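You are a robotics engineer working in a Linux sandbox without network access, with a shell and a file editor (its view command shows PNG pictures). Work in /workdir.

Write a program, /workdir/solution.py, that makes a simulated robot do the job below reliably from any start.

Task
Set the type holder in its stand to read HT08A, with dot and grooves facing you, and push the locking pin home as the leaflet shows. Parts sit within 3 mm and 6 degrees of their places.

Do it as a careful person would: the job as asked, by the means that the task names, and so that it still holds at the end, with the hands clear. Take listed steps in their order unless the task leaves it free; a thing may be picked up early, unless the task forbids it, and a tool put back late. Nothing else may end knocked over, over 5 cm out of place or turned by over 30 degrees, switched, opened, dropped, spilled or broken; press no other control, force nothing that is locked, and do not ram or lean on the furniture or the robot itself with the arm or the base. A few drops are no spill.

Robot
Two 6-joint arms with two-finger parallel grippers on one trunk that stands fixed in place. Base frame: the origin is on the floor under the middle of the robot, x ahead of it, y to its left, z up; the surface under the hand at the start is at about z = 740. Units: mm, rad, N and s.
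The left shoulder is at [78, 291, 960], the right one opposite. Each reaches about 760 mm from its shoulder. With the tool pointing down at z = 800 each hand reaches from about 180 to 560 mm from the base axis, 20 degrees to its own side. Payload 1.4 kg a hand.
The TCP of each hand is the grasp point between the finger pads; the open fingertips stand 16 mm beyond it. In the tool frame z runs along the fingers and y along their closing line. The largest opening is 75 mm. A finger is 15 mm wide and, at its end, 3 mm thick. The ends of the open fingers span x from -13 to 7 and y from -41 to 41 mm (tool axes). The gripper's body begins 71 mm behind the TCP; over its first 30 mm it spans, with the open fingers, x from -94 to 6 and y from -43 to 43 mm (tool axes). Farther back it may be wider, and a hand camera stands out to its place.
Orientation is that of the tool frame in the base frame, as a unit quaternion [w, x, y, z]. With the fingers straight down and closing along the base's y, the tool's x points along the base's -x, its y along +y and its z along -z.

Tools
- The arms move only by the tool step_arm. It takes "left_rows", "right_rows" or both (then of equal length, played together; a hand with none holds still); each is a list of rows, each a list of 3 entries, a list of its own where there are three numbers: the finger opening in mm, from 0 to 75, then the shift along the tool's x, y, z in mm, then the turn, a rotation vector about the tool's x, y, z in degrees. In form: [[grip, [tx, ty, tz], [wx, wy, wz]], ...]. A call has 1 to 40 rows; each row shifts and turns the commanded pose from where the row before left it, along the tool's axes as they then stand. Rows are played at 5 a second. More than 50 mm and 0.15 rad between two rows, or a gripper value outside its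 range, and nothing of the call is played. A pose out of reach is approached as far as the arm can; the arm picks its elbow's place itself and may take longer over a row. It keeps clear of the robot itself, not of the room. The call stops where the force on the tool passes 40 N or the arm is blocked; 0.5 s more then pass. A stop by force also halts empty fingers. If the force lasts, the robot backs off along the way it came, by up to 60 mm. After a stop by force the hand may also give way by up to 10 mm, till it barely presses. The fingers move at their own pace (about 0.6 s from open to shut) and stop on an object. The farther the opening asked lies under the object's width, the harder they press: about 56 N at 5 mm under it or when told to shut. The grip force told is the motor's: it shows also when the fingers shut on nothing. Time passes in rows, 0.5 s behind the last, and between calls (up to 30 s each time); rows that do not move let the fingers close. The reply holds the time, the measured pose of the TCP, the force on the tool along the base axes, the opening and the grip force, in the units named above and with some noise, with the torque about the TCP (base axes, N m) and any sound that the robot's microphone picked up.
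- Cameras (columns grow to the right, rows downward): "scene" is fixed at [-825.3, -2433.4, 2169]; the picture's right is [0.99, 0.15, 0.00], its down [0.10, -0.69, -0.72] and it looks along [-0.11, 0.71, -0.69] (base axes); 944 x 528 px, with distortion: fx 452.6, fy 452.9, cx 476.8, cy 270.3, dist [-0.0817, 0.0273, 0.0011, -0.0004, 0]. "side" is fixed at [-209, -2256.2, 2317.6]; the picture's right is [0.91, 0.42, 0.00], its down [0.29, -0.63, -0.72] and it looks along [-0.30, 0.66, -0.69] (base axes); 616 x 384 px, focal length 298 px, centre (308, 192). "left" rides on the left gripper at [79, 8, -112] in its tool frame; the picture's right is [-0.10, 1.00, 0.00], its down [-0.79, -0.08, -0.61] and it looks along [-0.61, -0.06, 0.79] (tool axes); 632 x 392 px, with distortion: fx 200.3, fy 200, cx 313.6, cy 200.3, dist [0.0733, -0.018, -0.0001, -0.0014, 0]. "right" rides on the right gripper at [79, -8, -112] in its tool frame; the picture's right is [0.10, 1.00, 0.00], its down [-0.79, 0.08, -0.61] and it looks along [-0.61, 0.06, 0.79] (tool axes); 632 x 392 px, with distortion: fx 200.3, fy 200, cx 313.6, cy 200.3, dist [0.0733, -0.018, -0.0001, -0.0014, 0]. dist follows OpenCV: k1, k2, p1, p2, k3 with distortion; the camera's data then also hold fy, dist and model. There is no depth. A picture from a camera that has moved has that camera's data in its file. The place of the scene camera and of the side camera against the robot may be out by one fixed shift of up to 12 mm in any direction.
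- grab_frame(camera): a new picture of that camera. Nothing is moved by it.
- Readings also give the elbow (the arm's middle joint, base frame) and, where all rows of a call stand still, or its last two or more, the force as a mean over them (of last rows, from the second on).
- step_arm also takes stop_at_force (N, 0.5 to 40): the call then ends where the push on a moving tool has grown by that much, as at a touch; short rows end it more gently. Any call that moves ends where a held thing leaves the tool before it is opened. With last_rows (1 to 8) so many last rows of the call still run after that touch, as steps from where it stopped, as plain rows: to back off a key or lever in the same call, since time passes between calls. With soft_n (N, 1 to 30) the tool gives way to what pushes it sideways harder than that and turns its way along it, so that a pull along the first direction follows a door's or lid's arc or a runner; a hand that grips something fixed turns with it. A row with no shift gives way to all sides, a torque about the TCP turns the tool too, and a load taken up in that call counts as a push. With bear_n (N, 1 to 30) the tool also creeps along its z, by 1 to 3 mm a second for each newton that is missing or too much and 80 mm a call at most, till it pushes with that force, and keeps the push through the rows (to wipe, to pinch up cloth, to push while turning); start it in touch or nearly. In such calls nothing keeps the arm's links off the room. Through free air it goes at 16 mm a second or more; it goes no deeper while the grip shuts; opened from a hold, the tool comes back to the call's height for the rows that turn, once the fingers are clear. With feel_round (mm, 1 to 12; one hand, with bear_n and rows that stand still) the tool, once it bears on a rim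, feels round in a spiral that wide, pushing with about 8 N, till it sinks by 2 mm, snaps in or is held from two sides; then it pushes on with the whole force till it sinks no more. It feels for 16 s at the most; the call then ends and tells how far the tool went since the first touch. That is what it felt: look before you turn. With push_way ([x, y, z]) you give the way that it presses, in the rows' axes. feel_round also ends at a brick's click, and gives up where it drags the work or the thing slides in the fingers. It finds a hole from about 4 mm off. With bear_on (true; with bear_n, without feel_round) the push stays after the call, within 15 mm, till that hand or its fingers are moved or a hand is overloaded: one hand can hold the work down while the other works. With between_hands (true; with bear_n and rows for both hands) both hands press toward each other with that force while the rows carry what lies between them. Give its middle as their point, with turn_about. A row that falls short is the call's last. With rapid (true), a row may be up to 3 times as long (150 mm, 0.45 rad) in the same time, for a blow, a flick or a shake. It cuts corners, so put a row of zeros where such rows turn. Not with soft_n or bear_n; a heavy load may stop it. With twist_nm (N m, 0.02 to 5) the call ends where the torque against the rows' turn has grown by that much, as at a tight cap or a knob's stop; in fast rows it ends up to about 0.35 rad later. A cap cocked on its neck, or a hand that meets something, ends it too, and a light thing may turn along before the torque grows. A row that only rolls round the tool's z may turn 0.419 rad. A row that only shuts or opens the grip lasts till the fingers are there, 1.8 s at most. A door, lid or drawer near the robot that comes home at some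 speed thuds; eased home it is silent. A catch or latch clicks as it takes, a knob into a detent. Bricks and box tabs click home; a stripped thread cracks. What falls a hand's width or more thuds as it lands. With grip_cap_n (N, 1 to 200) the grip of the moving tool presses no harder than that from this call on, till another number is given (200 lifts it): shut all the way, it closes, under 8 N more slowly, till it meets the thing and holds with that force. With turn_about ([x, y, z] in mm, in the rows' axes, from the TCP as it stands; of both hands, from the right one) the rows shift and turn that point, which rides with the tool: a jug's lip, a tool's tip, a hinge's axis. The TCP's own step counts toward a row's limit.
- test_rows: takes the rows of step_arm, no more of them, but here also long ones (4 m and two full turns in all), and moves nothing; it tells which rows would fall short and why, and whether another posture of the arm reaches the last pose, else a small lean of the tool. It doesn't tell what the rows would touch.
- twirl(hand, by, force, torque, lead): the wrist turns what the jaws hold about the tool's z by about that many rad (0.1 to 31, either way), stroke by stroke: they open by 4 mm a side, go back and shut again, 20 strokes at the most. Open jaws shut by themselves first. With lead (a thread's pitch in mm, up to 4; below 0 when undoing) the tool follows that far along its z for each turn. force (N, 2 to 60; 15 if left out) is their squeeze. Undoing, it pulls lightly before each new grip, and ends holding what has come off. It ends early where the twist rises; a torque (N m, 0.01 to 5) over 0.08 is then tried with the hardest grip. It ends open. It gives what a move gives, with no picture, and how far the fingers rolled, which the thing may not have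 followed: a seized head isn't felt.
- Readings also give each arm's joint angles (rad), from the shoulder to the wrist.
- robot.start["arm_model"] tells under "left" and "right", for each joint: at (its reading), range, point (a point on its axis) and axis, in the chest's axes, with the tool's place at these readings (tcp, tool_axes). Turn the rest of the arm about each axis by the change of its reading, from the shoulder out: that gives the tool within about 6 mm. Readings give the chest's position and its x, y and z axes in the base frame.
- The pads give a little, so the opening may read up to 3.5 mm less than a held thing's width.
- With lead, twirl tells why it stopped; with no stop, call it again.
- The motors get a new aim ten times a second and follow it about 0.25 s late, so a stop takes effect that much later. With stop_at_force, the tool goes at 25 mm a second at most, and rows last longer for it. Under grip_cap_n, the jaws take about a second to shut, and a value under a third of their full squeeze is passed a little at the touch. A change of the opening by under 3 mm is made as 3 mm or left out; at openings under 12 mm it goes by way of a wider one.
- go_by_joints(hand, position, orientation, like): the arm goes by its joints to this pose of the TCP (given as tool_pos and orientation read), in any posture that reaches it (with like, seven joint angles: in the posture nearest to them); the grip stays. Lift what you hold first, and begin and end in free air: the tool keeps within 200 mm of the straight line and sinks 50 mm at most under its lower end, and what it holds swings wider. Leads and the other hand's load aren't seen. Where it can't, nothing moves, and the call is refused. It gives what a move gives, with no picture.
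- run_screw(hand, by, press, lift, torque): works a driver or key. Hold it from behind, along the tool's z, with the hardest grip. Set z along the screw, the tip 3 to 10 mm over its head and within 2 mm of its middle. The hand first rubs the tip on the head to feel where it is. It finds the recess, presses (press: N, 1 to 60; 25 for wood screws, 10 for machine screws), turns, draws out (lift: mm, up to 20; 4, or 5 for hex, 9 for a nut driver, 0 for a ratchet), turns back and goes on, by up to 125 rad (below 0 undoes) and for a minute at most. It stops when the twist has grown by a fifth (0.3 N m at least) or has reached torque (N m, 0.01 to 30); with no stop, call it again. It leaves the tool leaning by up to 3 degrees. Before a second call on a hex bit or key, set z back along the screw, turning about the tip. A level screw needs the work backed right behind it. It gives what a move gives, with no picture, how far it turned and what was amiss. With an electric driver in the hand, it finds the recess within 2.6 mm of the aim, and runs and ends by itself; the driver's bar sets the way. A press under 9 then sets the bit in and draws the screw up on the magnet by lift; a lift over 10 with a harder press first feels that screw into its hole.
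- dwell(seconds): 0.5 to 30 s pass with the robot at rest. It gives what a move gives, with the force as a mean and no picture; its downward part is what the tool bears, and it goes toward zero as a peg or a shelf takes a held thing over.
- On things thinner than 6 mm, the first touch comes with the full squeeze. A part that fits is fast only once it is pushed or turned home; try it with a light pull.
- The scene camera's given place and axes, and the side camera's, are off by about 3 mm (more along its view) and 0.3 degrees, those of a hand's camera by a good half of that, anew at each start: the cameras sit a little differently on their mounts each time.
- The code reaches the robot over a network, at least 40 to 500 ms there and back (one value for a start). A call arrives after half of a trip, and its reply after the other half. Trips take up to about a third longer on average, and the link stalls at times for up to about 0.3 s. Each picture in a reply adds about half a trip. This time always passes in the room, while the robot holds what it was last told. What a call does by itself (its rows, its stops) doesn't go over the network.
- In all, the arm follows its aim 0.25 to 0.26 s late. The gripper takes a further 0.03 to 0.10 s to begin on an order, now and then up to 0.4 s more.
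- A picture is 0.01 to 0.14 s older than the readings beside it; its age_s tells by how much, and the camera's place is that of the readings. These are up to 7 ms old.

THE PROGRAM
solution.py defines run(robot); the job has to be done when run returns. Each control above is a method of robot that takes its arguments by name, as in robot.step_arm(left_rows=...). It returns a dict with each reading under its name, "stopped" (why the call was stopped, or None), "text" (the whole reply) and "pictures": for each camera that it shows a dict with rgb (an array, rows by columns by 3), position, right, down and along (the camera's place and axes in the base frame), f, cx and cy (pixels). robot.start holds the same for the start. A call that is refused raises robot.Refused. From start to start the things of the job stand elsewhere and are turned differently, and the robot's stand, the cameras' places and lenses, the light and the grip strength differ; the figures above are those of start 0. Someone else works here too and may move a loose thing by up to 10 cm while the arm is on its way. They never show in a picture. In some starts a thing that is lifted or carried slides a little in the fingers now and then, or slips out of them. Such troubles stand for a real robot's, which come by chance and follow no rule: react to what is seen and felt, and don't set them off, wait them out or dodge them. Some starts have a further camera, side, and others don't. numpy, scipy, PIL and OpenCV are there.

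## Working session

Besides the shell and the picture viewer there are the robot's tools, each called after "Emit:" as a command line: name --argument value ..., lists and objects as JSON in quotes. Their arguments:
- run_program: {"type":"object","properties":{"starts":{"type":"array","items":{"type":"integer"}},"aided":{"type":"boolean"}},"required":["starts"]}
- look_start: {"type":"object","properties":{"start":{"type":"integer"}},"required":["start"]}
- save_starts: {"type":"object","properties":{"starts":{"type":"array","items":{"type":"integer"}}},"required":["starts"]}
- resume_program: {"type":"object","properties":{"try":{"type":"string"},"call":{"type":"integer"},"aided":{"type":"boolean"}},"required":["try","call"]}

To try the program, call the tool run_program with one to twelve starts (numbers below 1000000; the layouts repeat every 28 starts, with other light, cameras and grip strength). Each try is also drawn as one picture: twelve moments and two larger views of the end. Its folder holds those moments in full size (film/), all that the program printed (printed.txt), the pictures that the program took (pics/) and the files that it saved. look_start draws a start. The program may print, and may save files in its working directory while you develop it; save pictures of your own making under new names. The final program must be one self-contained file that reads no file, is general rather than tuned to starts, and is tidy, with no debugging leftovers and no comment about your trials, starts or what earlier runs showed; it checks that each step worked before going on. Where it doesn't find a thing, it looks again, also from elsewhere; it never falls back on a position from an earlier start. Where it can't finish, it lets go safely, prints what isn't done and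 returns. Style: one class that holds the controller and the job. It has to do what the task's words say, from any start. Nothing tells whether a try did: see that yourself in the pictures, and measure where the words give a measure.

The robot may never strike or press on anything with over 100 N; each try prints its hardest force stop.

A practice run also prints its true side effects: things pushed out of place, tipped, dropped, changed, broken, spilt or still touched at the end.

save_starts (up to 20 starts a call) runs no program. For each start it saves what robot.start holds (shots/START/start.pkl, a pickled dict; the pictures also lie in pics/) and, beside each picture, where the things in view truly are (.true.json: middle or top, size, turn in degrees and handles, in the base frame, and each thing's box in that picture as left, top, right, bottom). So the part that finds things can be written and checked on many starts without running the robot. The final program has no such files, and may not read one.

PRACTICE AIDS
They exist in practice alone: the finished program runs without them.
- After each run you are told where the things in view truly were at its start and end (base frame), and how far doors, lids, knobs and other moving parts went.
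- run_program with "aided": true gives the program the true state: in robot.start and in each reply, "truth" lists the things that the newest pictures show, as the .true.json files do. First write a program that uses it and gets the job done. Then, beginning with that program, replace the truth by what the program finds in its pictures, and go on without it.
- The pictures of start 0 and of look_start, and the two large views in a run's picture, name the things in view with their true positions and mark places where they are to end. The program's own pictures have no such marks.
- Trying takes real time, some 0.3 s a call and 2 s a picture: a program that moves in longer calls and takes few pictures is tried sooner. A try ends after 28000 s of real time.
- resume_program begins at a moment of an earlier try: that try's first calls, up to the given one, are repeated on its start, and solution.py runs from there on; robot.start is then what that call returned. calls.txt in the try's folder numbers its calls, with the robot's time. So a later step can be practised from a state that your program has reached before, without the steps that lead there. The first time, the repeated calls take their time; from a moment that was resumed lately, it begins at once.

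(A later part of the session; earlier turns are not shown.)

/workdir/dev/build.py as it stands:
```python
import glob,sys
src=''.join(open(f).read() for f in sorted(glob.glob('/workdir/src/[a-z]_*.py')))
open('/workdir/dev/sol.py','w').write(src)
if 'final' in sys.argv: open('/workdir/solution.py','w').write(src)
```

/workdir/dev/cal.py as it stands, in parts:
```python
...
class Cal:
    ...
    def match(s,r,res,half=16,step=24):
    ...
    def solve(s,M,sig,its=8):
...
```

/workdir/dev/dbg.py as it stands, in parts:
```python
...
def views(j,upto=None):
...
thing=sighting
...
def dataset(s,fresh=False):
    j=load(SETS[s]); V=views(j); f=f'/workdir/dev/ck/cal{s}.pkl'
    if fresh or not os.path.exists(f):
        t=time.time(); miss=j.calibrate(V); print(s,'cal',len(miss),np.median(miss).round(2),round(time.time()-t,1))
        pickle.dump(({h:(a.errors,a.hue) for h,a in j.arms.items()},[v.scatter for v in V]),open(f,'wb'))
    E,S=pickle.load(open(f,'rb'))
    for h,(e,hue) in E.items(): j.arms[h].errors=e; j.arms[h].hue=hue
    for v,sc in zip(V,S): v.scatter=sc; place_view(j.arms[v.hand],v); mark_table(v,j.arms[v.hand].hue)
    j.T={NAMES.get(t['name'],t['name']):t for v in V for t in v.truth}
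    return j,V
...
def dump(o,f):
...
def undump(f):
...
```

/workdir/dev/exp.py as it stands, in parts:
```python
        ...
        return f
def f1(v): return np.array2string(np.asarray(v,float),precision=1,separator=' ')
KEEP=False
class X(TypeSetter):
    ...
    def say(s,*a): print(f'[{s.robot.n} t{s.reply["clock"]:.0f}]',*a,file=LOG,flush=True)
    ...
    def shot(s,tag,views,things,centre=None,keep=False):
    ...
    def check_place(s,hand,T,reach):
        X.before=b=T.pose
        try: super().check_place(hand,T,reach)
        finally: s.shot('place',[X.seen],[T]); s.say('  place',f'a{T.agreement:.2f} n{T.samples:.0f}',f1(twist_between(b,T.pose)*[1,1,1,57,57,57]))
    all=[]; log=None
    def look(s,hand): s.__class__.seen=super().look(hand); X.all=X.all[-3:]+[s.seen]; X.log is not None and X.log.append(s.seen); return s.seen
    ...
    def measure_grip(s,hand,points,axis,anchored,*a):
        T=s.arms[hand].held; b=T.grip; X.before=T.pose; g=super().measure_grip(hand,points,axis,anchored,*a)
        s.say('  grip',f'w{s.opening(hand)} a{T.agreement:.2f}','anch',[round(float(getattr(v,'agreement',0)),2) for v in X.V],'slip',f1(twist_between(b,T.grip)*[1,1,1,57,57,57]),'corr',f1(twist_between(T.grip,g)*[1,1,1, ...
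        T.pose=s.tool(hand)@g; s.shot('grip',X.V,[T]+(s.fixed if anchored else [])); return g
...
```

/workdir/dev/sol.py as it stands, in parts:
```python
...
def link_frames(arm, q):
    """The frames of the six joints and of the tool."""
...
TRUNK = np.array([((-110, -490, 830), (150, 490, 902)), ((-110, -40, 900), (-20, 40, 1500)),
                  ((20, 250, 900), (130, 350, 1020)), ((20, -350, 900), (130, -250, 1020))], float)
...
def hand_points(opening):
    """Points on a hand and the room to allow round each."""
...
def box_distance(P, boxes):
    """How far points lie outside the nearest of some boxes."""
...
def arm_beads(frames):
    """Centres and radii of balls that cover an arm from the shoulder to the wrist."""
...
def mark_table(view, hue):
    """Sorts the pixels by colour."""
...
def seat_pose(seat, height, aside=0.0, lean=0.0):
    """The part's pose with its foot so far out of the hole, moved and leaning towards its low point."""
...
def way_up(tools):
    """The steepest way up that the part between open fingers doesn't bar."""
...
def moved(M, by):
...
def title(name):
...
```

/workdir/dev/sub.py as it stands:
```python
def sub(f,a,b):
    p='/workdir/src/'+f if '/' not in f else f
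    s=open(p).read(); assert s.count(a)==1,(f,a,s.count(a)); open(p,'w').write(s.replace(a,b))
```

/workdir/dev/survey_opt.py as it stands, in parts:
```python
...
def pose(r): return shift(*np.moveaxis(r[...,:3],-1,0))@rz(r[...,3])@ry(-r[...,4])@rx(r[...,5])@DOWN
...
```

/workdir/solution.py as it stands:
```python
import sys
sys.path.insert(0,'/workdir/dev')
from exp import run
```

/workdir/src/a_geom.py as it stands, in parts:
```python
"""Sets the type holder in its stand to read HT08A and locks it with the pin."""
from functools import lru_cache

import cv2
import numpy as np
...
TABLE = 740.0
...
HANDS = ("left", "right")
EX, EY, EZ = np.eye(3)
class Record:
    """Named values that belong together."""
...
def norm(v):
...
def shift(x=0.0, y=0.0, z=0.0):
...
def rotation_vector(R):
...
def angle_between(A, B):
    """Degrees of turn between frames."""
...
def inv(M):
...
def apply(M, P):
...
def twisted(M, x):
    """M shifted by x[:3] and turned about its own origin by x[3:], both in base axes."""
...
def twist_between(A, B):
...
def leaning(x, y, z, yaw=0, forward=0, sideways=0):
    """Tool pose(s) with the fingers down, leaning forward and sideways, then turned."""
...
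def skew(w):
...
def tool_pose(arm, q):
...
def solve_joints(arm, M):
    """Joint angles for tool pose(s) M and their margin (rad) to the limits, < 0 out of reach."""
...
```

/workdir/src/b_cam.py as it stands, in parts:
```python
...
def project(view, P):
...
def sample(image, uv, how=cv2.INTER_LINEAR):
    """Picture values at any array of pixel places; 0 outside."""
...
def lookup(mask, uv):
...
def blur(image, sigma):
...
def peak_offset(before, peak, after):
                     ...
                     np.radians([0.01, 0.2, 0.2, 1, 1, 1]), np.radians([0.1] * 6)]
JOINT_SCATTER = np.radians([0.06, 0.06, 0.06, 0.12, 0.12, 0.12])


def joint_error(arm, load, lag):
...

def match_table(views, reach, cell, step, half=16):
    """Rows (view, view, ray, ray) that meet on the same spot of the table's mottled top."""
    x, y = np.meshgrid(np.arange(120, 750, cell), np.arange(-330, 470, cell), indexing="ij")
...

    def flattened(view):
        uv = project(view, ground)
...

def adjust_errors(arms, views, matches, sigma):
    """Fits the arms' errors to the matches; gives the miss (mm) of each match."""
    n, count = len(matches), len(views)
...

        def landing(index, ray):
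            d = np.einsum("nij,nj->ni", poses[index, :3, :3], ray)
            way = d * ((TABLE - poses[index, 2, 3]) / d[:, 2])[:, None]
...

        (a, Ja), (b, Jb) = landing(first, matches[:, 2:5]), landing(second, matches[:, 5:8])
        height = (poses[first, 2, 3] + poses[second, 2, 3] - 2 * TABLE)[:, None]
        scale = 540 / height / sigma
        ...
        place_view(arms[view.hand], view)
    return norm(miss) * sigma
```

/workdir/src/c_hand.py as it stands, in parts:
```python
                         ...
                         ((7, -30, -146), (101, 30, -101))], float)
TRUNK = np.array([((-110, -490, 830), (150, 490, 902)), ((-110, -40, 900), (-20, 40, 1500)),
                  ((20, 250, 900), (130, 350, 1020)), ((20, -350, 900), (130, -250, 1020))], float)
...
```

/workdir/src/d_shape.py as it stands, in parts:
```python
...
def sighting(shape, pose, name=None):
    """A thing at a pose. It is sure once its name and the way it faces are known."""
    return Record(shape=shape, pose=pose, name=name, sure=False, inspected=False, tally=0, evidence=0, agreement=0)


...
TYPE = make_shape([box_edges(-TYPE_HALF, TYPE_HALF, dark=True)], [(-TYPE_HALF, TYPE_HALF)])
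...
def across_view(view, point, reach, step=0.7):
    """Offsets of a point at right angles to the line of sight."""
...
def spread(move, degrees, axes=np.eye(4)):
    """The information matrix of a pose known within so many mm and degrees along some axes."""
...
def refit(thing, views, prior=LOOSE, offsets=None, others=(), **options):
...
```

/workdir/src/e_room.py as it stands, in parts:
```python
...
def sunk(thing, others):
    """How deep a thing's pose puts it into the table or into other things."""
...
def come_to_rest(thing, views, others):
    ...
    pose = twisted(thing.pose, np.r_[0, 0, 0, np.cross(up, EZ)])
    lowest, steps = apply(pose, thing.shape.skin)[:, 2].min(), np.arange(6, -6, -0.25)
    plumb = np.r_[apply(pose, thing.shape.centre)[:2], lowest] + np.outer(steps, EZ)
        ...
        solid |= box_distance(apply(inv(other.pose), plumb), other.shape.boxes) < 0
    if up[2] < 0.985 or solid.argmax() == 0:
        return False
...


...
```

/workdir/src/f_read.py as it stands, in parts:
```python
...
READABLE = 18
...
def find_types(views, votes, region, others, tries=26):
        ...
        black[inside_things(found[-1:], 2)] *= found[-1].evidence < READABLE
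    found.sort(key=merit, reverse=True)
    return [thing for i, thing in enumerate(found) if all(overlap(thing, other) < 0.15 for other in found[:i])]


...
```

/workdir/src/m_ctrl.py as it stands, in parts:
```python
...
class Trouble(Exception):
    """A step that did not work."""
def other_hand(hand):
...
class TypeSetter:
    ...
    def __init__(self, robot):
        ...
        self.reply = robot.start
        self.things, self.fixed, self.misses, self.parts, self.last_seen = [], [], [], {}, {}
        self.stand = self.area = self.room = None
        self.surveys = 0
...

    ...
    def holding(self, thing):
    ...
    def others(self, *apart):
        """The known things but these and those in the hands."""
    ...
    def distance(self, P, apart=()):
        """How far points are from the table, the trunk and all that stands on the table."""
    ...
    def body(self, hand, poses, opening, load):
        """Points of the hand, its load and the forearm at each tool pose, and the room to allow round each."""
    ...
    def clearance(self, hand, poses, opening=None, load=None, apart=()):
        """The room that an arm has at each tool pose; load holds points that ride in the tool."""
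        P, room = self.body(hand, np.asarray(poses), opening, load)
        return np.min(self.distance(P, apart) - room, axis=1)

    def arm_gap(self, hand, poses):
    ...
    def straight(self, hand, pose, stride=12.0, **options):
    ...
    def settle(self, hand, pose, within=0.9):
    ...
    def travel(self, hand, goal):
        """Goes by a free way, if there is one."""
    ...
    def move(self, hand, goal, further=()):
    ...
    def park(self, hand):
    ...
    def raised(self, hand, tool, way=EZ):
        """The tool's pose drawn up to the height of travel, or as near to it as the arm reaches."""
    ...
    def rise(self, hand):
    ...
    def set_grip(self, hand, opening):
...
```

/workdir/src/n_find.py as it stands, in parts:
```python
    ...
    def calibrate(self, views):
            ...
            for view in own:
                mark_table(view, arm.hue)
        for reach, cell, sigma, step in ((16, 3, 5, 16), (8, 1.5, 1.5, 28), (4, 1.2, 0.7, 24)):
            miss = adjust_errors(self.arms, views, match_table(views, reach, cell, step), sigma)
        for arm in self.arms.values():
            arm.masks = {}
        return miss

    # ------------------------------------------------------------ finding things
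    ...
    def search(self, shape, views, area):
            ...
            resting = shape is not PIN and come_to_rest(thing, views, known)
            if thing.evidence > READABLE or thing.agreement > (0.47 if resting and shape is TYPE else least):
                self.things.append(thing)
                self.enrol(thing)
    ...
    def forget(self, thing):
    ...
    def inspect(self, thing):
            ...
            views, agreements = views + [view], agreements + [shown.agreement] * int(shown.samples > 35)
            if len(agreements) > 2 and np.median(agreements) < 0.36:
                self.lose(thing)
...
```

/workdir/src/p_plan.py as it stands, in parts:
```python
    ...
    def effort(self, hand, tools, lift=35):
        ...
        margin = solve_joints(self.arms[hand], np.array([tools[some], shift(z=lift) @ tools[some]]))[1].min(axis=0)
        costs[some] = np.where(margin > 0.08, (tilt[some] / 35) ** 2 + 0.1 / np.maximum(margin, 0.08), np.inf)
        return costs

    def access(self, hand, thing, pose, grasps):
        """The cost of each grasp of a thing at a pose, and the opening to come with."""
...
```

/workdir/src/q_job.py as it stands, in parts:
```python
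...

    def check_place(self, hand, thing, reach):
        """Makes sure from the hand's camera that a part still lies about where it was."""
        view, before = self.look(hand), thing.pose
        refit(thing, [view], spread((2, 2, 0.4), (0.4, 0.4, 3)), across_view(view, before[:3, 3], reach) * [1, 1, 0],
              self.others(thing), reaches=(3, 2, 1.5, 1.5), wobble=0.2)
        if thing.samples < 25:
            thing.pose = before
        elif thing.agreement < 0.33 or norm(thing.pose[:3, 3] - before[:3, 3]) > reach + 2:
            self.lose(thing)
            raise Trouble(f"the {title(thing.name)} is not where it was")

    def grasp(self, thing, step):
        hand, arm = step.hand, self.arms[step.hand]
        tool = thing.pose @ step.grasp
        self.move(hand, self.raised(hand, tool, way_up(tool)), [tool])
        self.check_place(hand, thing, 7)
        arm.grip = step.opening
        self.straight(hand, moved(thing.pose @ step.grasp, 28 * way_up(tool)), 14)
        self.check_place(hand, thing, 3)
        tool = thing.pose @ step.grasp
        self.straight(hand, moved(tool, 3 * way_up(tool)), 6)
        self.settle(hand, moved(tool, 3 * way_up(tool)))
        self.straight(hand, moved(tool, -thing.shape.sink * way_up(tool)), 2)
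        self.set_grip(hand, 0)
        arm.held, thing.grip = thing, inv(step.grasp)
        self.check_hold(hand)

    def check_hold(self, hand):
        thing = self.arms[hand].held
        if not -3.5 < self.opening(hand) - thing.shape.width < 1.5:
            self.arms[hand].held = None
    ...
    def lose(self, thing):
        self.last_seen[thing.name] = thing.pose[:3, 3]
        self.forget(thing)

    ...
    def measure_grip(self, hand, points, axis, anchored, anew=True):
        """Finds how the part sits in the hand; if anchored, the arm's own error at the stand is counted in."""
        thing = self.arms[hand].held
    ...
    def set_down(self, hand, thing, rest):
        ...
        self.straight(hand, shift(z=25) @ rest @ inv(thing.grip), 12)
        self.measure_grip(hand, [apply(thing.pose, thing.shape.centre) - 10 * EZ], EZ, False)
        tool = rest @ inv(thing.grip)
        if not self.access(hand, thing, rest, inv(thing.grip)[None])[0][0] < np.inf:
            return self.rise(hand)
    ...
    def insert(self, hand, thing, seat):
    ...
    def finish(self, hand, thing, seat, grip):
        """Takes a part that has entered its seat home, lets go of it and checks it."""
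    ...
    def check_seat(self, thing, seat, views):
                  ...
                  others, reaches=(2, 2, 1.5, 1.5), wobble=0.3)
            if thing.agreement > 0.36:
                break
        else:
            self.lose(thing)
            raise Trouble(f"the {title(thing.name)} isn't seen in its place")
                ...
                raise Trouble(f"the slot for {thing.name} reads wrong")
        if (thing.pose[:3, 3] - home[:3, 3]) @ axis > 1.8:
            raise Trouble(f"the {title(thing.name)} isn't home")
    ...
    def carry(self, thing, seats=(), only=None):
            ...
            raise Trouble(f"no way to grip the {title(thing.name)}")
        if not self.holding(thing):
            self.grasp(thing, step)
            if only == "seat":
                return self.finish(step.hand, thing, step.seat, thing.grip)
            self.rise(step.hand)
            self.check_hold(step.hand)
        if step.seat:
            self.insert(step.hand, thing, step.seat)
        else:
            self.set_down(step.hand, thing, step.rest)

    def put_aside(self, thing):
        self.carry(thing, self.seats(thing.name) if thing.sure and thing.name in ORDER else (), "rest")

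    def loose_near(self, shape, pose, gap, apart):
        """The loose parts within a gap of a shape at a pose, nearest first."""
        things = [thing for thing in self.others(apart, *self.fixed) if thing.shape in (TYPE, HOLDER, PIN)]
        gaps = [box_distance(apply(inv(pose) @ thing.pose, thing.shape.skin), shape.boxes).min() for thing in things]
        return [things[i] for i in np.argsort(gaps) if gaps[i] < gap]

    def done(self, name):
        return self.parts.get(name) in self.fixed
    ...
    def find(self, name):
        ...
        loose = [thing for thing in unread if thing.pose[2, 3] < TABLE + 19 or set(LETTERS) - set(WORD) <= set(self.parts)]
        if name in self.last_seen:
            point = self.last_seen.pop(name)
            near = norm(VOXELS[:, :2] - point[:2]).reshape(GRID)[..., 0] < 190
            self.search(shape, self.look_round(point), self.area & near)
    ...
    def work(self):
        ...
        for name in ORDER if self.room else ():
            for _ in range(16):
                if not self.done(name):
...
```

```bash
cd /workdir/dev; cat > ed.py <<'E'
from sub import sub
s=open('/workdir/src/b_cam.py').read(); a=s.index('def match_table('); b=s.index('def adjust_errors(')
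open('/workdir/src/b_cam.py','w').write(s[:a]+'''@lru_cache(maxsize=1)
def ground_grid(cell):
    x, y = np.meshgrid(np.arange(120, 750, cell), np.arange(-330, 470, cell), indexing="ij")
    return np.stack([x, y, np.full_like(x, TABLE)], axis=-1).astype(np.float32)


def table_grain(view, cell):
    """The mottle of the table's top as a view shows it, on a grid, and the share of each patch that shows."""
    ground, eye = ground_grid(cell), view.pose[:3, 3]
    uv = project(view, ground)
    mask = (lookup(view.table, uv) * (norm(ground - eye) < 2.2 * (eye[2] - TABLE))).astype(np.float32)
    shade = sample(view.shade, uv) * mask
    fine, coarse = (blur(shade, s) / (blur(mask, s) + 1e-4) for s in (0.8, 4))
    return Record(cell=cell, mottle=np.clip(fine - coarse, -0.04, 0.04) * mask, mask=mask,
                  cover=cv2.blur(mask, (2 * PATCH + 1,) * 2))


def table_map(views, cell=1.5):
    """The grain of the whole table."""
    mottle, count = 0, 0
    for view in views:
        grain = table_grain(view, cell)
        mottle, count = mottle + grain.mottle, count + grain.mask
    return Record(cell=cell, mottle=mottle / np.maximum(count, 1), cover=cv2.blur(np.minimum(count, 1), (2 * PATCH + 1,) * 2))


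def match_grains(first, second, reach, step):
    """Where patches of the first grain lie in it and in the second."""
    ground, rim, pairs = ground_grid(first.cell), PATCH + reach, []
    spots = rim + step * np.argwhere(first.cover[rim:-rim:step, rim:-rim:step] > 0.8)
    for a, b in spots[second.cover[spots[:, 0], spots[:, 1]] > 0.6]:
        score = cv2.matchTemplate(second.mottle[a - rim:a + rim + 1, b - rim:b + rim + 1],
                                  first.mottle[a - PATCH:a + PATCH + 1, b - PATCH:b + PATCH + 1], cv2.TM_CCORR_NORMED)
        _, best, _, (v, u) = cv2.minMaxLoc(score)
        if best > 0.65 and 0 < u < 2 * reach and 0 < v < 2 * reach:
            off = [u + peak_offset(*score[u - 1:u + 2, v]) - reach, v + peak_offset(*score[u, v - 1:v + 2]) - reach, 0]
            pairs.append([ground[a, b], ground[a, b] + first.cell * np.array(off)])
    return np.swapaxes(np.reshape(pairs, (-1, 2, 3)), 0, 1)


def match_table(views, reach, cell, step):
    """Rows (view, view, ray, ray) that meet on the same spot of the table's top."""
    grains, matches = [table_grain(view, cell) for view in views], []
    for i, j in combinations(range(len(views)), 2):
        seen = [apply(inv(views[k].pose), P) for k, P in zip((i, j), match_grains(grains[i], grains[j], reach, step))]
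        matches.append(np.c_[np.tile([i, j], (len(seen[0]), 1)), seen[0], seen[1]])
    return np.vstack(matches)


def landing(poses, ray):
    """Where rays of cameras at these poses meet the table, and the derivatives by the cameras' twists."""
    d = (poses[..., :3, :3] @ ray[..., None])[..., 0]
    way = d * ((TABLE - poses[..., 2, 3]) / d[:, 2])[:, None]
    along = np.eye(2, 3) - (d[:, :2] / d[:, 2:])[:, :, None] * EZ
    return (poses[..., :3, 3] + way)[:, :2], np.concatenate([along, -along @ skew(way)], axis=2)


def align(view, table):
    """Corrects a view's place by the map of the table's grain."""
    reckoned, x, prior = view.pose, np.zeros(6), spread(3, 0.7)
    for reach, step, sigma in ((10, 16, 3.0), (4, 12, 1.0)):
        seen, mapped = match_grains(table_grain(view, table.cell), table, reach, step)
        ray = apply(inv(view.pose), seen)
        for _ in range(6 if len(seen) > 3 else 0):
            at, J = landing(view.pose, ray)
            miss = at - mapped[:, :2]
            weight, J = np.repeat(1 / (sigma ** 2 + 2 * norm(miss) ** 2), 2), J.reshape(-1, 6)
            x -= np.linalg.solve(J.T @ (weight[:, None] * J) + prior, J.T @ (weight * miss.ravel()) + prior @ x)
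            view.pose = twisted(reckoned, x)
    view.matches = len(seen)


'''+s[b:])
s=open('/workdir/src/b_cam.py').read(); a=s.index('\n        def landing(index'); b=s.index('        height = (poses[first')
open('/workdir/src/b_cam.py','w').write(s[:a]+'        (a, Ja), (b, Jb) = landing(poses[first], matches[:, 2:5]), landing(poses[second], matches[:, 5:8])\n'+s[b:])
sub('b_cam.py','JOINT_SCATTER = np.radians([0.06, 0.06, 0.06, 0.12, 0.12, 0.12])\n','JOINT_SCATTER = np.radians([0.06, 0.06, 0.06, 0.12, 0.12, 0.12])\nPATCH = 16  # cells from the middle of a patch of table to its rim\n')
sub('a_geom.py','from functools import lru_cache\n','from functools import lru_cache\nfrom itertools import combinations\n')
sub('m_ctrl.py','''            mark_table(view, arm.hue)
        return view''','''            mark_table(view, arm.hue)
        view.reckoned = view.pose
        if self.table:
            align(view, self.table)
        return view''')
sub('m_ctrl.py','self.stand = self.area = self.room = None','self.stand = self.area = self.room = self.table = None')
sub('m_ctrl.py','self.things, self.fixed, self.misses, self.parts, self.last_seen = [], [], [], {}, {}','self.things, self.fixed, self.parts, self.last_seen = [], [], {}, {}\n        self.misses, self.failures = [], []')
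sub('m_ctrl.py','''            miss = adjust_errors(self.arms, views, match_table(views, reach, cell, step), sigma)
        for arm in self.arms.values():
            arm.masks = {}
        return miss
''','''            adjust_errors(self.arms, views, match_table(views, reach, cell, step), sigma)
        for arm in self.arms.values():
            arm.masks = {}
        self.table = table_map(views)
''')
sub('b_cam.py','''"""Fits the arms' errors to the matches; gives the miss (mm) of each match."""''','''"""Fits the arms' errors to the matches, which miss by about sigma (mm)."""''')
sub('b_cam.py','''    return norm(miss) * sigma
''','')
sub('m_ctrl.py','''        P, room = self.body(hand, np.asarray(poses), opening, load)
        return np.min(self.distance(P, apart) - room, axis=1)
''','''        bodies = (self.body(hand, some, opening, load) for some in np.array_split(poses, len(poses) // 200 + 1))
        return np.concatenate([np.min(self.distance(P, apart) - room, axis=1) for P, room in bodies])
''')
s=open('/workdir/src/q_job.py').read(); a=s.index('    def check_place('); b=s.index('    def check_hold(')
open('/workdir/src/q_job.py','w').write(s[:a]+'''    def check_place(self, hand, thing, reach):
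        """Makes sure from the hand's camera that a part still lies about where it was; gives its pose by the arm's reckoning."""
        view, before = self.look(hand), thing.pose
        refit(thing, [view], spread((2, 2, 0.4), (0.4, 0.4, 3)), across_view(view, before[:3, 3], reach) * [1, 1, 0],
              self.others(thing), reaches=(3, 2, 1.5, 1.5), wobble=0.2)
        if thing.samples < 25:
            thing.pose = before
        elif thing.agreement < 0.33 or norm(thing.pose[:3, 3] - before[:3, 3]) > reach + 2:
            thing.pose = before
            self.lose(thing)
            raise Trouble(f"the {title(thing.name)} is not where it was")
        return view.reckoned @ inv(view.pose) @ thing.pose

    def grasp(self, thing, step):
        hand, arm = step.hand, self.arms[step.hand]
        tool = thing.pose @ step.grasp
        way = way_up(tool)
        self.move(hand, self.raised(hand, tool, way), [tool])
        tool = self.check_place(hand, thing, 9) @ step.grasp
        arm.grip = step.opening
        self.straight(hand, moved(tool, 28 * way), 14)
        tool = self.check_place(hand, thing, 4) @ step.grasp
        self.straight(hand, moved(tool, 3 * way), 6)
        self.settle(hand, moved(tool, 3 * way))
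        self.straight(hand, moved(tool, -thing.shape.sink * way), 2)
        self.set_grip(hand, 0)
        arm.held, thing.grip = thing, inv(step.grasp)
        self.check_hold(hand)

'''+s[b:])
sub('q_job.py','''        self.last_seen[thing.name] = thing.pose[:3, 3]
        self.forget(thing)''','''        if self.parts.get(thing.name) is thing or thing.lifted:
            self.last_seen[thing.name if thing.sure else None] = thing.pose[:3, 3]
        self.forget(thing)''')
sub('q_job.py','arm.held, thing.grip = thing, inv(step.grasp)','arm.held, thing.grip, thing.lifted = thing, inv(step.grasp), True')
sub('d_shape.py','inspected=False, tally=0, evidence=0, agreement=0)','inspected=False, lifted=False,\n                  tally=0, evidence=0, agreement=0)')
sub('q_job.py','''        if name in self.last_seen:
            point = self.last_seen.pop(name)
''','''        if name in self.last_seen or None in self.last_seen:
            point = self.last_seen.pop(name if name in self.last_seen else None)
''')
sub('q_job.py','''        self.measure_grip(hand, [apply(thing.pose, thing.shape.centre) - 10 * EZ], EZ, False)
        tool = rest @ inv(thing.grip)
''','''        tool = rest @ inv(self.measure_grip(hand, [apply(thing.pose, thing.shape.centre) - 10 * EZ], EZ, False))
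''')
sub('q_job.py','''        """Finds how the part sits in the hand; if anchored, the arm's own error at the stand is counted in."""''','''        """Finds how the part sits in the hand; gives its pose in the tool as the arm reckons it."""''')
sub('q_job.py','''            if thing.agreement > 0.36:
                break
        else:
''','''            proud = (thing.pose[:3, 3] - home[:3, 3]) @ axis
            if thing.agreement > 0.36 and proud < 1.5:
                break
        if thing.agreement < 0.36:
''')
sub('q_job.py','if (thing.pose[:3, 3] - home[:3, 3]) @ axis > 1.8:','if proud > 1.8:')
sub('q_job.py','''        if not self.holding(thing):
            self.grasp(thing, step)
            if only == "seat":
                return self.finish(step.hand, thing, step.seat, thing.grip)
            self.rise(step.hand)
            self.check_hold(step.hand)
        if step.seat:
            self.insert(step.hand, thing, step.seat)
        else:
            self.set_down(step.hand, thing, step.rest)
''','''        if not self.holding(thing):
            with self.risking(step.hand, thing.pose @ step.grasp):
                self.grasp(thing, step)
                if only == "seat":
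                    return self.finish(step.hand, thing, step.seat, thing.grip)
                self.rise(step.hand)
                self.check_hold(step.hand)
        if step.seat:
            with self.risking(step.hand, seat_pose(step.seat, -step.seat.least) @ step.grasp):
                self.insert(step.hand, thing, step.seat)
        else:
            with self.risking(step.hand, step.rest @ step.grasp):
                self.set_down(step.hand, thing, step.rest)

    @contextmanager
    def risking(self, hand, tool):
        """If a step fails, later plans shun its tool pose."""
        self.failures.append((hand, tool))
        yield
        self.failures.pop()
''')
sub('a_geom.py','from functools import','from contextlib import contextmanager\nfrom functools import')
sub('p_plan.py','''np.maximum(margin, 0.08), np.inf)
''','''np.maximum(margin, 0.08), np.inf)
        for failed in (tool for side, tool in self.failures if side == hand):
            costs += 2.0 * (norm(tools[:, :3, 3] - failed[:3, 3]) < 15) * (angle_between(tools, failed) < 25)
''')
sub('q_job.py','for _ in range(16):','for _ in range(30):')
sub('e_room.py','up[2] < 0.985','up[2] < 0.96')
sub('e_room.py','np.arange(6, -6, -0.25)','np.arange(7, -7, -0.25)')
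sub('n_find.py','''            if thing.evidence > READABLE or thing.agreement > (0.47 if resting and shape is TYPE else least):
''','''            likely = thing.agreement > (0.47 if resting and shape is TYPE else least)
            if thing.evidence > READABLE or likely and (shape is not TYPE or abs(sunk(thing, known)) < 4):
''')
sub('f_read.py','for other in found[:i])]','for other in found[:i] + solid)]')
sub('f_read.py','    found.sort(key=merit, reverse=True)\n','    found.sort(key=merit, reverse=True)\n    solid = [other for other in others if other.shape is TYPE]\n')
sub('n_find.py','if len(agreements) > 2 and np.median(agreements) < 0.36:','if len(agreements) > 2 and np.mean(sorted(agreements)[-2:]) < 0.42:')
sub('/workdir/dev/exp.py','''        try: super().check_place(hand,T,reach)
        finally: s.shot('place',[X.seen],[T]); s.say('  place',''','''        try: return super().check_place(hand,T,reach)
        finally: s.shot('place',[X.seen],[T]); s.say('  place',f'm{X.seen.matches}',f1(twist_between(X.seen.reckoned@inv(s.arms[hand].mount),X.seen.pose@inv(s.arms[hand].mount))*[1,1,1,57,57,57]),''')
sub('/workdir/dev/exp.py',"'anch',[round(float(getattr(v,'agreement',0)),2) for v in X.V]","'anch',*[f'{getattr(v,\"agreement\",0):.2f}/{v.matches}' for v in X.V]")
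sub('/workdir/dev/exp.py',"def f1(v): return np.array2string(np.asarray(v,float),precision=1,separator=' ')","def f1(v): return '['+' '.join(f'{x:.1f}' for x in v)+']'")
sub('/workdir/dev/dbg.py',"miss=j.calibrate(V); print(s,'cal',len(miss),np.median(miss).round(2),round(time.time()-t,1))","j.calibrate(V)")
E
python3 ed.py; python3 build.py; cat > todo.py <<'E'
rng=np.random.default_rng(0); out=[]
for hand in HANDS:
    j.park(other_hand(hand)); sd=1 if hand=='left' else -1
    j.travel(hand,leaning(380,sd*100,900)); n=0
    while n<260:
        P=leaning(rng.uniform(170,330),sd*rng.uniform(-150,330),rng.uniform(755,860),rng.uniform(-180,180),rng.uniform(-50,50),rng.uniform(-25,25))
        if solve_joints(j.arms[hand],P)[1]<0.08: continue
        B,room=j.body(hand,P[None],30,None); d=(box_distance(B[0],TRUNK)-room).min()
        if not -5<d<45: continue
        q=solve_joints(j.arms[hand],P)[0]; Q=np.linspace(j.arms[hand].q,q,9); Q[1:5]=np.linspace(j.arms[hand].q,solve_joints(j.arms[hand],shift(x=70)@P)[0],5)[1:]; Q[5:]=np.linspace(Q[4],q,5)[1:]
        rows=[];end=j.arms[hand].aim
        for M in tool_pose(j.arms[hand],Q[1:]):
            st=inv(end)@M; rows.append([30.,st[:3,3].tolist(),np.degrees(rotation_vector(st)).tolist()]); end=M
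        t=j.robot.r.test_rows(**{hand+'_rows':rows})['text']; out.append((hand,P,d,t)); n+=1
dump((j.arms,out),'/workdir/dev/trunk.pkl')
E
```

```text
Traceback (most recent call last):
  File "/workdir/dev/ed.py", line 88, in <module>
    sub('m_ctrl.py','''            miss = adjust_errors(self.arms, views, match_table(views, reach, cell, step), sigma)
    ~~~^^^^^^^^^^^^^^^^^^^^^^^^^^^^^^^^^^^^^^^^^^^^^^^^^^^^^^^^^^^^^^^^^^^^^^^^^^^^^^^^^^^^^^^^^^^^^^^^^^^^^^^^^^^^^^^^
  File "/workdir/dev/sub.py", line 3, in sub
    s=open(p).read(); assert s.count(a)==1,(f,a,s.count(a)); open(p,'w').write(s.replace(a,b))
                             ^^^^^^^^^^^^^
AssertionError: ('m_ctrl.py', '            miss = adjust_errors(self.arms, views, match_table(views, reach, cell, step), sigma)\n        for arm in self.arms.values():\n            arm.masks = {}\n        return miss\n', 0)
```

Emit:
run_program --starts '[6]'

```text
start 6: the program ran to its end; ended at 261 s after 524 calls; force stops 0; side effects: none; picture: runs/052_start6/film.png
truly, at the start (base frame, mm): type holder middle [499.0, 287.0, 773.0], turned -123.0 degrees; figure eight type middle [327.0, -25.0, 761.0], turned -159.0 degrees; letter a type middle [433.0, 144.0, 747.0], turned -177.0 degrees; letter h type middle [201.0, -5.0, 761.0], turned 40.0 degrees; figure zero type middle [380.0, -48.0, 761.0], turned 103.0 degrees; letter t type middle [520.0, -16.0, 761.0], turned 25.0 degrees; locking pin middle [369.0, 150.0, 745.0], turned 78.0 degrees; large collet middle [265.0, -395.0, 760.0], turned -90.0 degrees; letter v type middle [267.0, 169.0, 767.0], turned -90.0 degrees; small collet middle [265.0, -330.0, 760.0], turned -90.0 degrees; letter m type middle [313.0, 123.0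, 767.0], turned -90.0 degrees; knurled nut middle [270.0, -475.0, 752.0], turned -90.0 degrees; chuck body middle [355.0, -268.0, 779.0], turned -90.0 degrees; medium collet middle [265.0, -265.0, 760.0], turned -90.0 degrees; letter x type middle [267.0, 77.0, 767.0], turned -90.0 degrees; type block middle [290.0, 100.0, 748.0], turned -90.0 degrees
truly, at the end (base frame, mm): type holder middle [499.0, 287.0, 773.0], turned -123.0 degrees; figure eight type middle [327.0, -25.0, 761.0], turned -159.0 degrees; letter a type middle [433.0, 144.0, 747.0], turned -177.0 degrees; letter h type middle [201.0, -5.0, 761.0], turned 40.0 degrees; figure zero type middle [380.0, -48.0, 761.0], turned 103.0 degrees; letter t type middle [520.0, -16.0, 761.0], turned 25.0 degrees; locking pin middle [369.0, 150.0, 745.0], turned 78.0 degrees; pin rest middle [300.0, -95.0, 752.0], turned -90.0 degrees; chuck body middle [355.0, -268.0, 779.0], turned -90.0 degrees; chuck body middle [425.0, -268.0, 779.0], turned -90.0 degrees; chuck block middle [425.0, -268.0, 755.0], turned -90.0 degrees; chuck body middle [495.0, -268.0, 779.0], turned -90.0 degrees; medium collet middle [265.0, -265.0, 760.0], turned -90.0 degrees; letter x type middle [267.0, 77.0, 767.0], turned -90.0 degrees; letter v type middle [267.0, 169.0, 767.0], turned -90.0 degrees; type block middle [290.0, 100.0, 748.0], turned -90.0 degrees
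```

```bash
cd /workdir/dev; python3 - <<'E'
s=open('ed.py').read(); k=s.index("sub('m_ctrl.py','''            miss = adjust_errors")
open('ed2.py','w').write("from sub import sub\n"+s[k:].replace("sub('m_ctrl.py','''            miss","sub('n_find.py','''            miss",1))
E
python3 ed2.py; python3 build.py; cat > t8.py <<'E'
from dbg import *
import re
arms,out=undump('trunk.pkl'); R=[]
for hand,P,d,t in out:
    bad='body' in t; other=('short' in t and not bad and 'no row' not in t.lower())
    a=arms[hand]; F=link_frames(a,solve_joints(a,P)[0]); pts=apply(P,hand_points(30)[0]); dd=box_distance(pts,TRUNK); be,ra=arm_beads(F)
    which=np.argmin([box_distance(pts,TRUNK[k:k+1]).min() for k in range(4)])
    R.append((bad,d,dd.min(),which,*hand_points(30)[0][dd.argmin()],*pts[dd.argmin()],(box_distance(be[5:],TRUNK)-ra[5:]).min()))
R=np.array(R); print(len(R),R[:,0].sum()); print(out[0][3][:300])
for lo in range(-5,45,5): m=(R[:,1]>=lo)&(R[:,1]<lo+5); print(lo,m.sum(),R[m,0].sum(),end=' | ')
print(); B=R[R[:,0]>0]; print(B[np.argsort(-B[:,1])][:14,1:].round())
E
python3 t8.py
```

```text
520 101.0
every row is in reach
-5 53 29.0 | 0 55 21.0 | 5 63 21.0 | 10 52 16.0 | 15 48 4.0 | 20 52 6.0 | 25 50 3.0 | 30 45 1.0 | 35 57 0.0 | 40 45 0.0 | 
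[[  30.   36.    0.    7.   40.  -53.  186.   87.  871.   70.]
 [  29.   29.    0.    7.   18.   15.  179. -276.  851.   94.]
 [  26.   26.    0.    7.  -19.    8.  175.  198.  821.  108.]
 [  26.   32.    0.    7.   40.  -53.  182.   12.  862.   83.]
 [  22.   29.    0.  101.   30. -101.  177.   98.  912.  106.]
 [  21.   23.    0.   -7.   18.   15.  173. -257.  824.   91.]
 [  21.   24.    0.    7.  -18.   15.  174.  -96.  837.  105.]
 [  21.   21.    0.    7.   18.   15.  171. -307.  860.   67.]
 [  21.   28.    0.  -95.   44. -101.  178. -133.  863.   44.]
 [  20.   24.    0.    7.  -19.    8.  172.  -80.  822.   68.]
 [  19.   26.    0.    7.   40.  -53.  174. -297.  821.   58.]
 [  17.   20.    0.    7.   27.  -22.  170.  257.  831.   83.]
 [  17.   24.    0.    7.   44.  -68.  174.  -48.  848.   60.]
 [  17.   24.    0.  101.   30. -101.  174.  -78.  872.   51.]]
```

```bash
cd /workdir/dev; python3 - <<'E'
from sub import sub
sub('c_hand.py','((-110, -490, 830), (150, 490, 902))','((-110, -490, 816), (171, 490, 916))')
E
python3 build.py; echo 'j.work()' > todo.py
```

```text
(no output)
```

Emit:
run_program --starts '[6,8,7,14]'

```text
start 6: the program ran to its end; ended at 253 s after 79 calls; force stops 0; side effects: none; picture: runs/053_start6/film.png
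truly, at the start (base frame, mm): type holder middle [499.0, 287.0, 773.0], turned -123.0 degrees; figure eight type middle [327.0, -25.0, 761.0], turned -159.0 degrees; letter a type middle [433.0, 144.0, 747.0], turned -177.0 degrees; letter h type middle [201.0, -5.0, 761.0], turned 40.0 degrees; figure zero type middle [380.0, -48.0, 761.0], turned 103.0 degrees; letter t type middle [520.0, -16.0, 761.0], turned 25.0 degrees; locking pin middle [369.0, 150.0, 745.0], turned 78.0 degrees; large collet middle [265.0, -395.0, 760.0], turned -90.0 degrees; letter v type middle [267.0, 169.0, 767.0], turned -90.0 degrees; small collet middle [265.0, -330.0, 760.0], turned -90.0 degrees; letter m type middle [313.0, 123.0, 767.0], turned -90.0 degrees; knurled nut middle [270.0, -475.0, 752.0], turned -90.0 degrees; chuck body middle [355.0, -268.0, 779.0], turned -90.0 degrees; medium collet middle [265.0, -265.0, 760.0], turned -90.0 degrees; letter x type middle [267.0, 77.0, 767.0], turned -90.0 degrees; type block middle [290.0, 100.0, 748.0], turned -90.0 degrees
truly, at the end (base frame, mm): type holder middle [420.0, 51.0, 784.0], turned -90.0 degrees; figure eight type middle [327.0, -25.0, 761.0], turned -159.0 degrees; letter a type middle [433.0, 144.0, 747.0], turned -177.0 degrees; letter h type middle [201.0, -5.0, 761.0], turned 40.0 degrees; figure zero type middle [380.0, -48.0, 761.0], turned 103.0 degrees; letter t type middle [520.0, -16.0, 761.0], turned 25.0 degrees; locking pin middle [369.0, 150.0, 745.0], turned 78.0 degrees; large collet middle [265.0, -395.0, 760.0], turned -90.0 degrees; small collet middle [265.0, -330.0, 760.0], turned -90.0 degrees; chuck body middle [355.0, -268.0, 779.0], turned -90.0 degrees; medium collet middle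 [265.0, -265.0, 760.0], turned -90.0 degrees; knurled nut middle [270.0, -475.0, 752.0], turned -90.0 degrees; chuck body middle [425.0, -268.0, 779.0], turned -90.0 degrees; letter v type middle [267.0, 169.0, 767.0], turned -90.0 degrees; chuck block middle [425.0, -268.0, 755.0], turned -90.0 degrees; chuck body middle [495.0, -268.0, 779.0], turned -90.0 degrees

start 8: the program ran to its end; ended at 1286 s after 629 calls; force stops 0; side effects: type pin is still touched; picture: runs/053_start8/film.png
truly, at the start (base frame, mm): type holder middle [492.0, 332.0, 773.0], turned 169.0 degrees; figure eight type middle [583.0, 167.0, 747.0], turned -179.0 degrees; letter a type middle [485.0, -152.0, 761.0], turned -39.0 degrees; letter h type middle [466.0, -38.0, 761.0], turned -68.0 degrees; figure zero type middle [605.0, 185.0, 761.0], turned -119.0 degrees; letter t type middle [511.0, 162.0, 769.0], turned -125.0 degrees; locking pin middle [395.0, 71.0, 759.0], turned 80.0 degrees; large collet middle [365.0, -345.0, 760.0], turned -90.0 degrees; knurled nut middle [370.0, -425.0, 752.0], turned -90.0 degrees; letter v type middle [383.0, 226.0, 767.0], turned -99.0 degrees; small collet middle [365.0, -280.0, 760.0], turned -90.0 degrees; letter x type middle [368.0, 135.0, 767.0], turned -99.0 degrees; letter m type middle [421.0, 173.0, 767.0], turned -99.0 degrees; type block middle [395.0, 154.0, 748.0], turned -99.0 degrees; medium collet middle [365.0, -215.0, 760.0], turned -90.0 degrees; chuck body middle [455.0, -218.0, 779.0], turned -90.0 degrees
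truly, at the end (base frame, mm): type holder middle [520.0, 100.0, 784.0], turned -91.0 degrees; figure eight type middle [519.0, 83.0, 818.0], turned -91.0 degrees; letter a type middle [519.0, 66.0, 818.0], turned -90.0 degrees; letter h type middle [520.0, 134.0, 818.0], turned -91.0 degrees; figure zero type middle [520.0, 99.0, 818.0], turned -91.0 degrees; letter t type middle [520.0, 117.0, 818.0], turned -91.0 degrees; locking pin middle [241.0, 336.0, 932.0], turned 0.0 degrees; large collet middle [365.0, -345.0, 760.0], turned -90.0 degrees; small collet middle [365.0, -280.0, 760.0], turned -90.0 degrees; knurled nut middle [370.0, -425.0, 752.0], turned -90.0 degrees; letter v type middle [383.0, 226.0, 767.0], turned -99.0 degrees; medium collet middle [365.0, -215.0, 760.0], turned -90.0 degrees; chuck body middle [455.0, -218.0, 779.0], turned -90.0 degrees; letter m type middle [421.0, 173.0, 767.0], turned -99.0 degrees; letter x type middle [368.0, 135.0, 767.0], turned -99.0 degrees; type block middle [395.0, 154.0, 748.0], turned -99.0 degrees

start 7: the program ran to its end; ended at 130 s after 43 calls; force stops 0; side effects: none; picture: runs/053_start7/film.png
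truly, at the start (base frame, mm): type holder middle [494.0, 80.0, 758.0], turned 48.0 degrees; figure eight type middle [521.0, 254.0, 761.0], turned 82.0 degrees; letter a type middle [508.0, 294.0, 761.0], turned -108.0 degrees; letter h type middle [510.0, 181.0, 747.0], turned 88.0 degrees; figure zero type middle [346.0, 123.0, 761.0], turned 161.0 degrees; letter t type middle [366.0, 315.0, 761.0], turned 8.0 degrees; locking pin middle [372.0, 11.0, 745.0], turned -72.0 degrees; letter v type middle [416.0, 270.0, 767.0], turned -91.0 degrees; letter x type middle [415.0, 178.0, 767.0], turned -94.0 degrees; letter m type middle [462.0, 223.0, 767.0], turned -91.0 degrees; type block middle [438.0, 201.0, 748.0], turned -91.0 degrees; medium collet middle [415.0, -165.0, 760.0], turned -90.0 degrees; pin rest middle [450.0, 5.0, 752.0], turned -90.0 degrees; small collet middle [415.0, -230.0, 760.0], turned -90.0 degrees; chuck body middle [505.0, -168.0, 779.0], turned -90.0 degrees; large collet middle [415.0, -295.0, 760.0], turned -90.0 degrees
truly, at the end (base frame, mm): type holder middle [494.0, 80.0, 758.0], turned 48.0 degrees; figure eight type middle [521.0, 254.0, 761.0], turned 82.0 degrees; letter a type middle [508.0, 294.0, 761.0], turned -108.0 degrees; letter h type middle [510.0, 181.0, 747.0], turned 88.0 degrees; figure zero type middle [346.0, 123.0, 761.0], turned 161.0 degrees; letter t type middle [366.0, 315.0, 761.0], turned 8.0 degrees; locking pin middle [372.0, 11.0, 745.0], turned -72.0 degrees; knurled nut middle [420.0, -375.0, 752.0], turned -90.0 degrees; large collet middle [415.0, -295.0, 760.0], turned -90.0 degrees; letter v type middle [416.0, 270.0, 767.0], turned -91.0 degrees; small collet middle [415.0, -230.0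, 760.0], turned -90.0 degrees; letter x type middle [415.0, 178.0, 767.0], turned -94.0 degrees; letter m type middle [462.0, 223.0, 767.0], turned -91.0 degrees; type block middle [438.0, 201.0, 748.0], turned -91.0 degrees; medium collet middle [415.0, -165.0, 760.0], turned -90.0 degrees; chuck body middle [505.0, -168.0, 779.0], turned -90.0 degrees

start 14: the program ran to its end; ended at 1272 s after 633 calls; force stops 1, the hardest at 42 N; side effects: none; picture: runs/053_start14/film.png
truly, at the start (base frame, mm): type holder middle [551.0, 281.0, 773.0], turned -112.0 degrees; figure eight type middle [572.0, 180.0, 761.0], turned -5.0 degrees; letter a type middle [399.0, 73.0, 758.0], turned 57.0 degrees; letter h type middle [460.0, 277.0, 761.0], turned 95.0 degrees; figure zero type middle [467.0, -35.0, 747.0], turned 81.0 degrees; letter t type middle [547.0, 66.0, 761.0], turned 34.0 degrees; locking pin middle [252.0, 151.0, 745.0], turned -47.0 degrees; letter x type middle [317.0, 77.0, 767.0], turned -90.0 degrees; letter v type middle [317.0, 169.0, 767.0], turned -90.0 degrees; pin rest middle [350.0, -95.0, 752.0], turned -90.0 degrees; type block middle [340.0, 100.0, 748.0], turned -90.0 degrees; letter m type middle [363.0, 123.0, 767.0], turned -90.0 degrees; holder block middle [500.0, 200.0, 759.0], turned -90.0 degrees; medium collet middle [315.0, -265.0, 760.0], turned -90.0 degrees; chuck body middle [405.0, -268.0, 779.0], turned -90.0 degrees; chuck body middle [475.0, -268.0, 779.0], turned -90.0 degrees
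truly, at the end (base frame, mm): type holder middle [470.0, 50.0, 784.0], turned -90.0 degrees; figure eight type middle [567.0, 155.0, 747.0], turned 47.0 degrees; letter a type middle [399.0, 73.0, 758.0], turned 57.0 degrees; letter h type middle [471.0, 83.0, 818.0], turned -91.0 degrees; figure zero type middle [470.0, 49.0, 818.0], turned -91.0 degrees; letter t type middle [471.0, 67.0, 818.0], turned -90.0 degrees; locking pin middle [252.0, 151.0, 745.0], turned -47.0 degrees; large collet middle [315.0, -395.0, 760.0], turned -90.0 degrees; small collet middle [315.0, -330.0, 760.0], turned -90.0 degrees; medium collet middle [315.0, -265.0, 760.0], turned -90.0 degrees; chuck body middle [405.0, -268.0, 779.0], turned -90.0 degrees; knurled nut middle [320.0, -475.0, 752.0], turned -90.0 degrees; letter v type middle [317.0, 169.0, 767.0], turned -90.0 degrees; chuck body middle [475.0, -268.0, 779.0], turned -90.0 degrees; chuck block middle [475.0, -268.0, 755.0], turned -90.0 degrees; letter m type middle [363.0, 123.0, 767.0], turned -90.0 degrees
```

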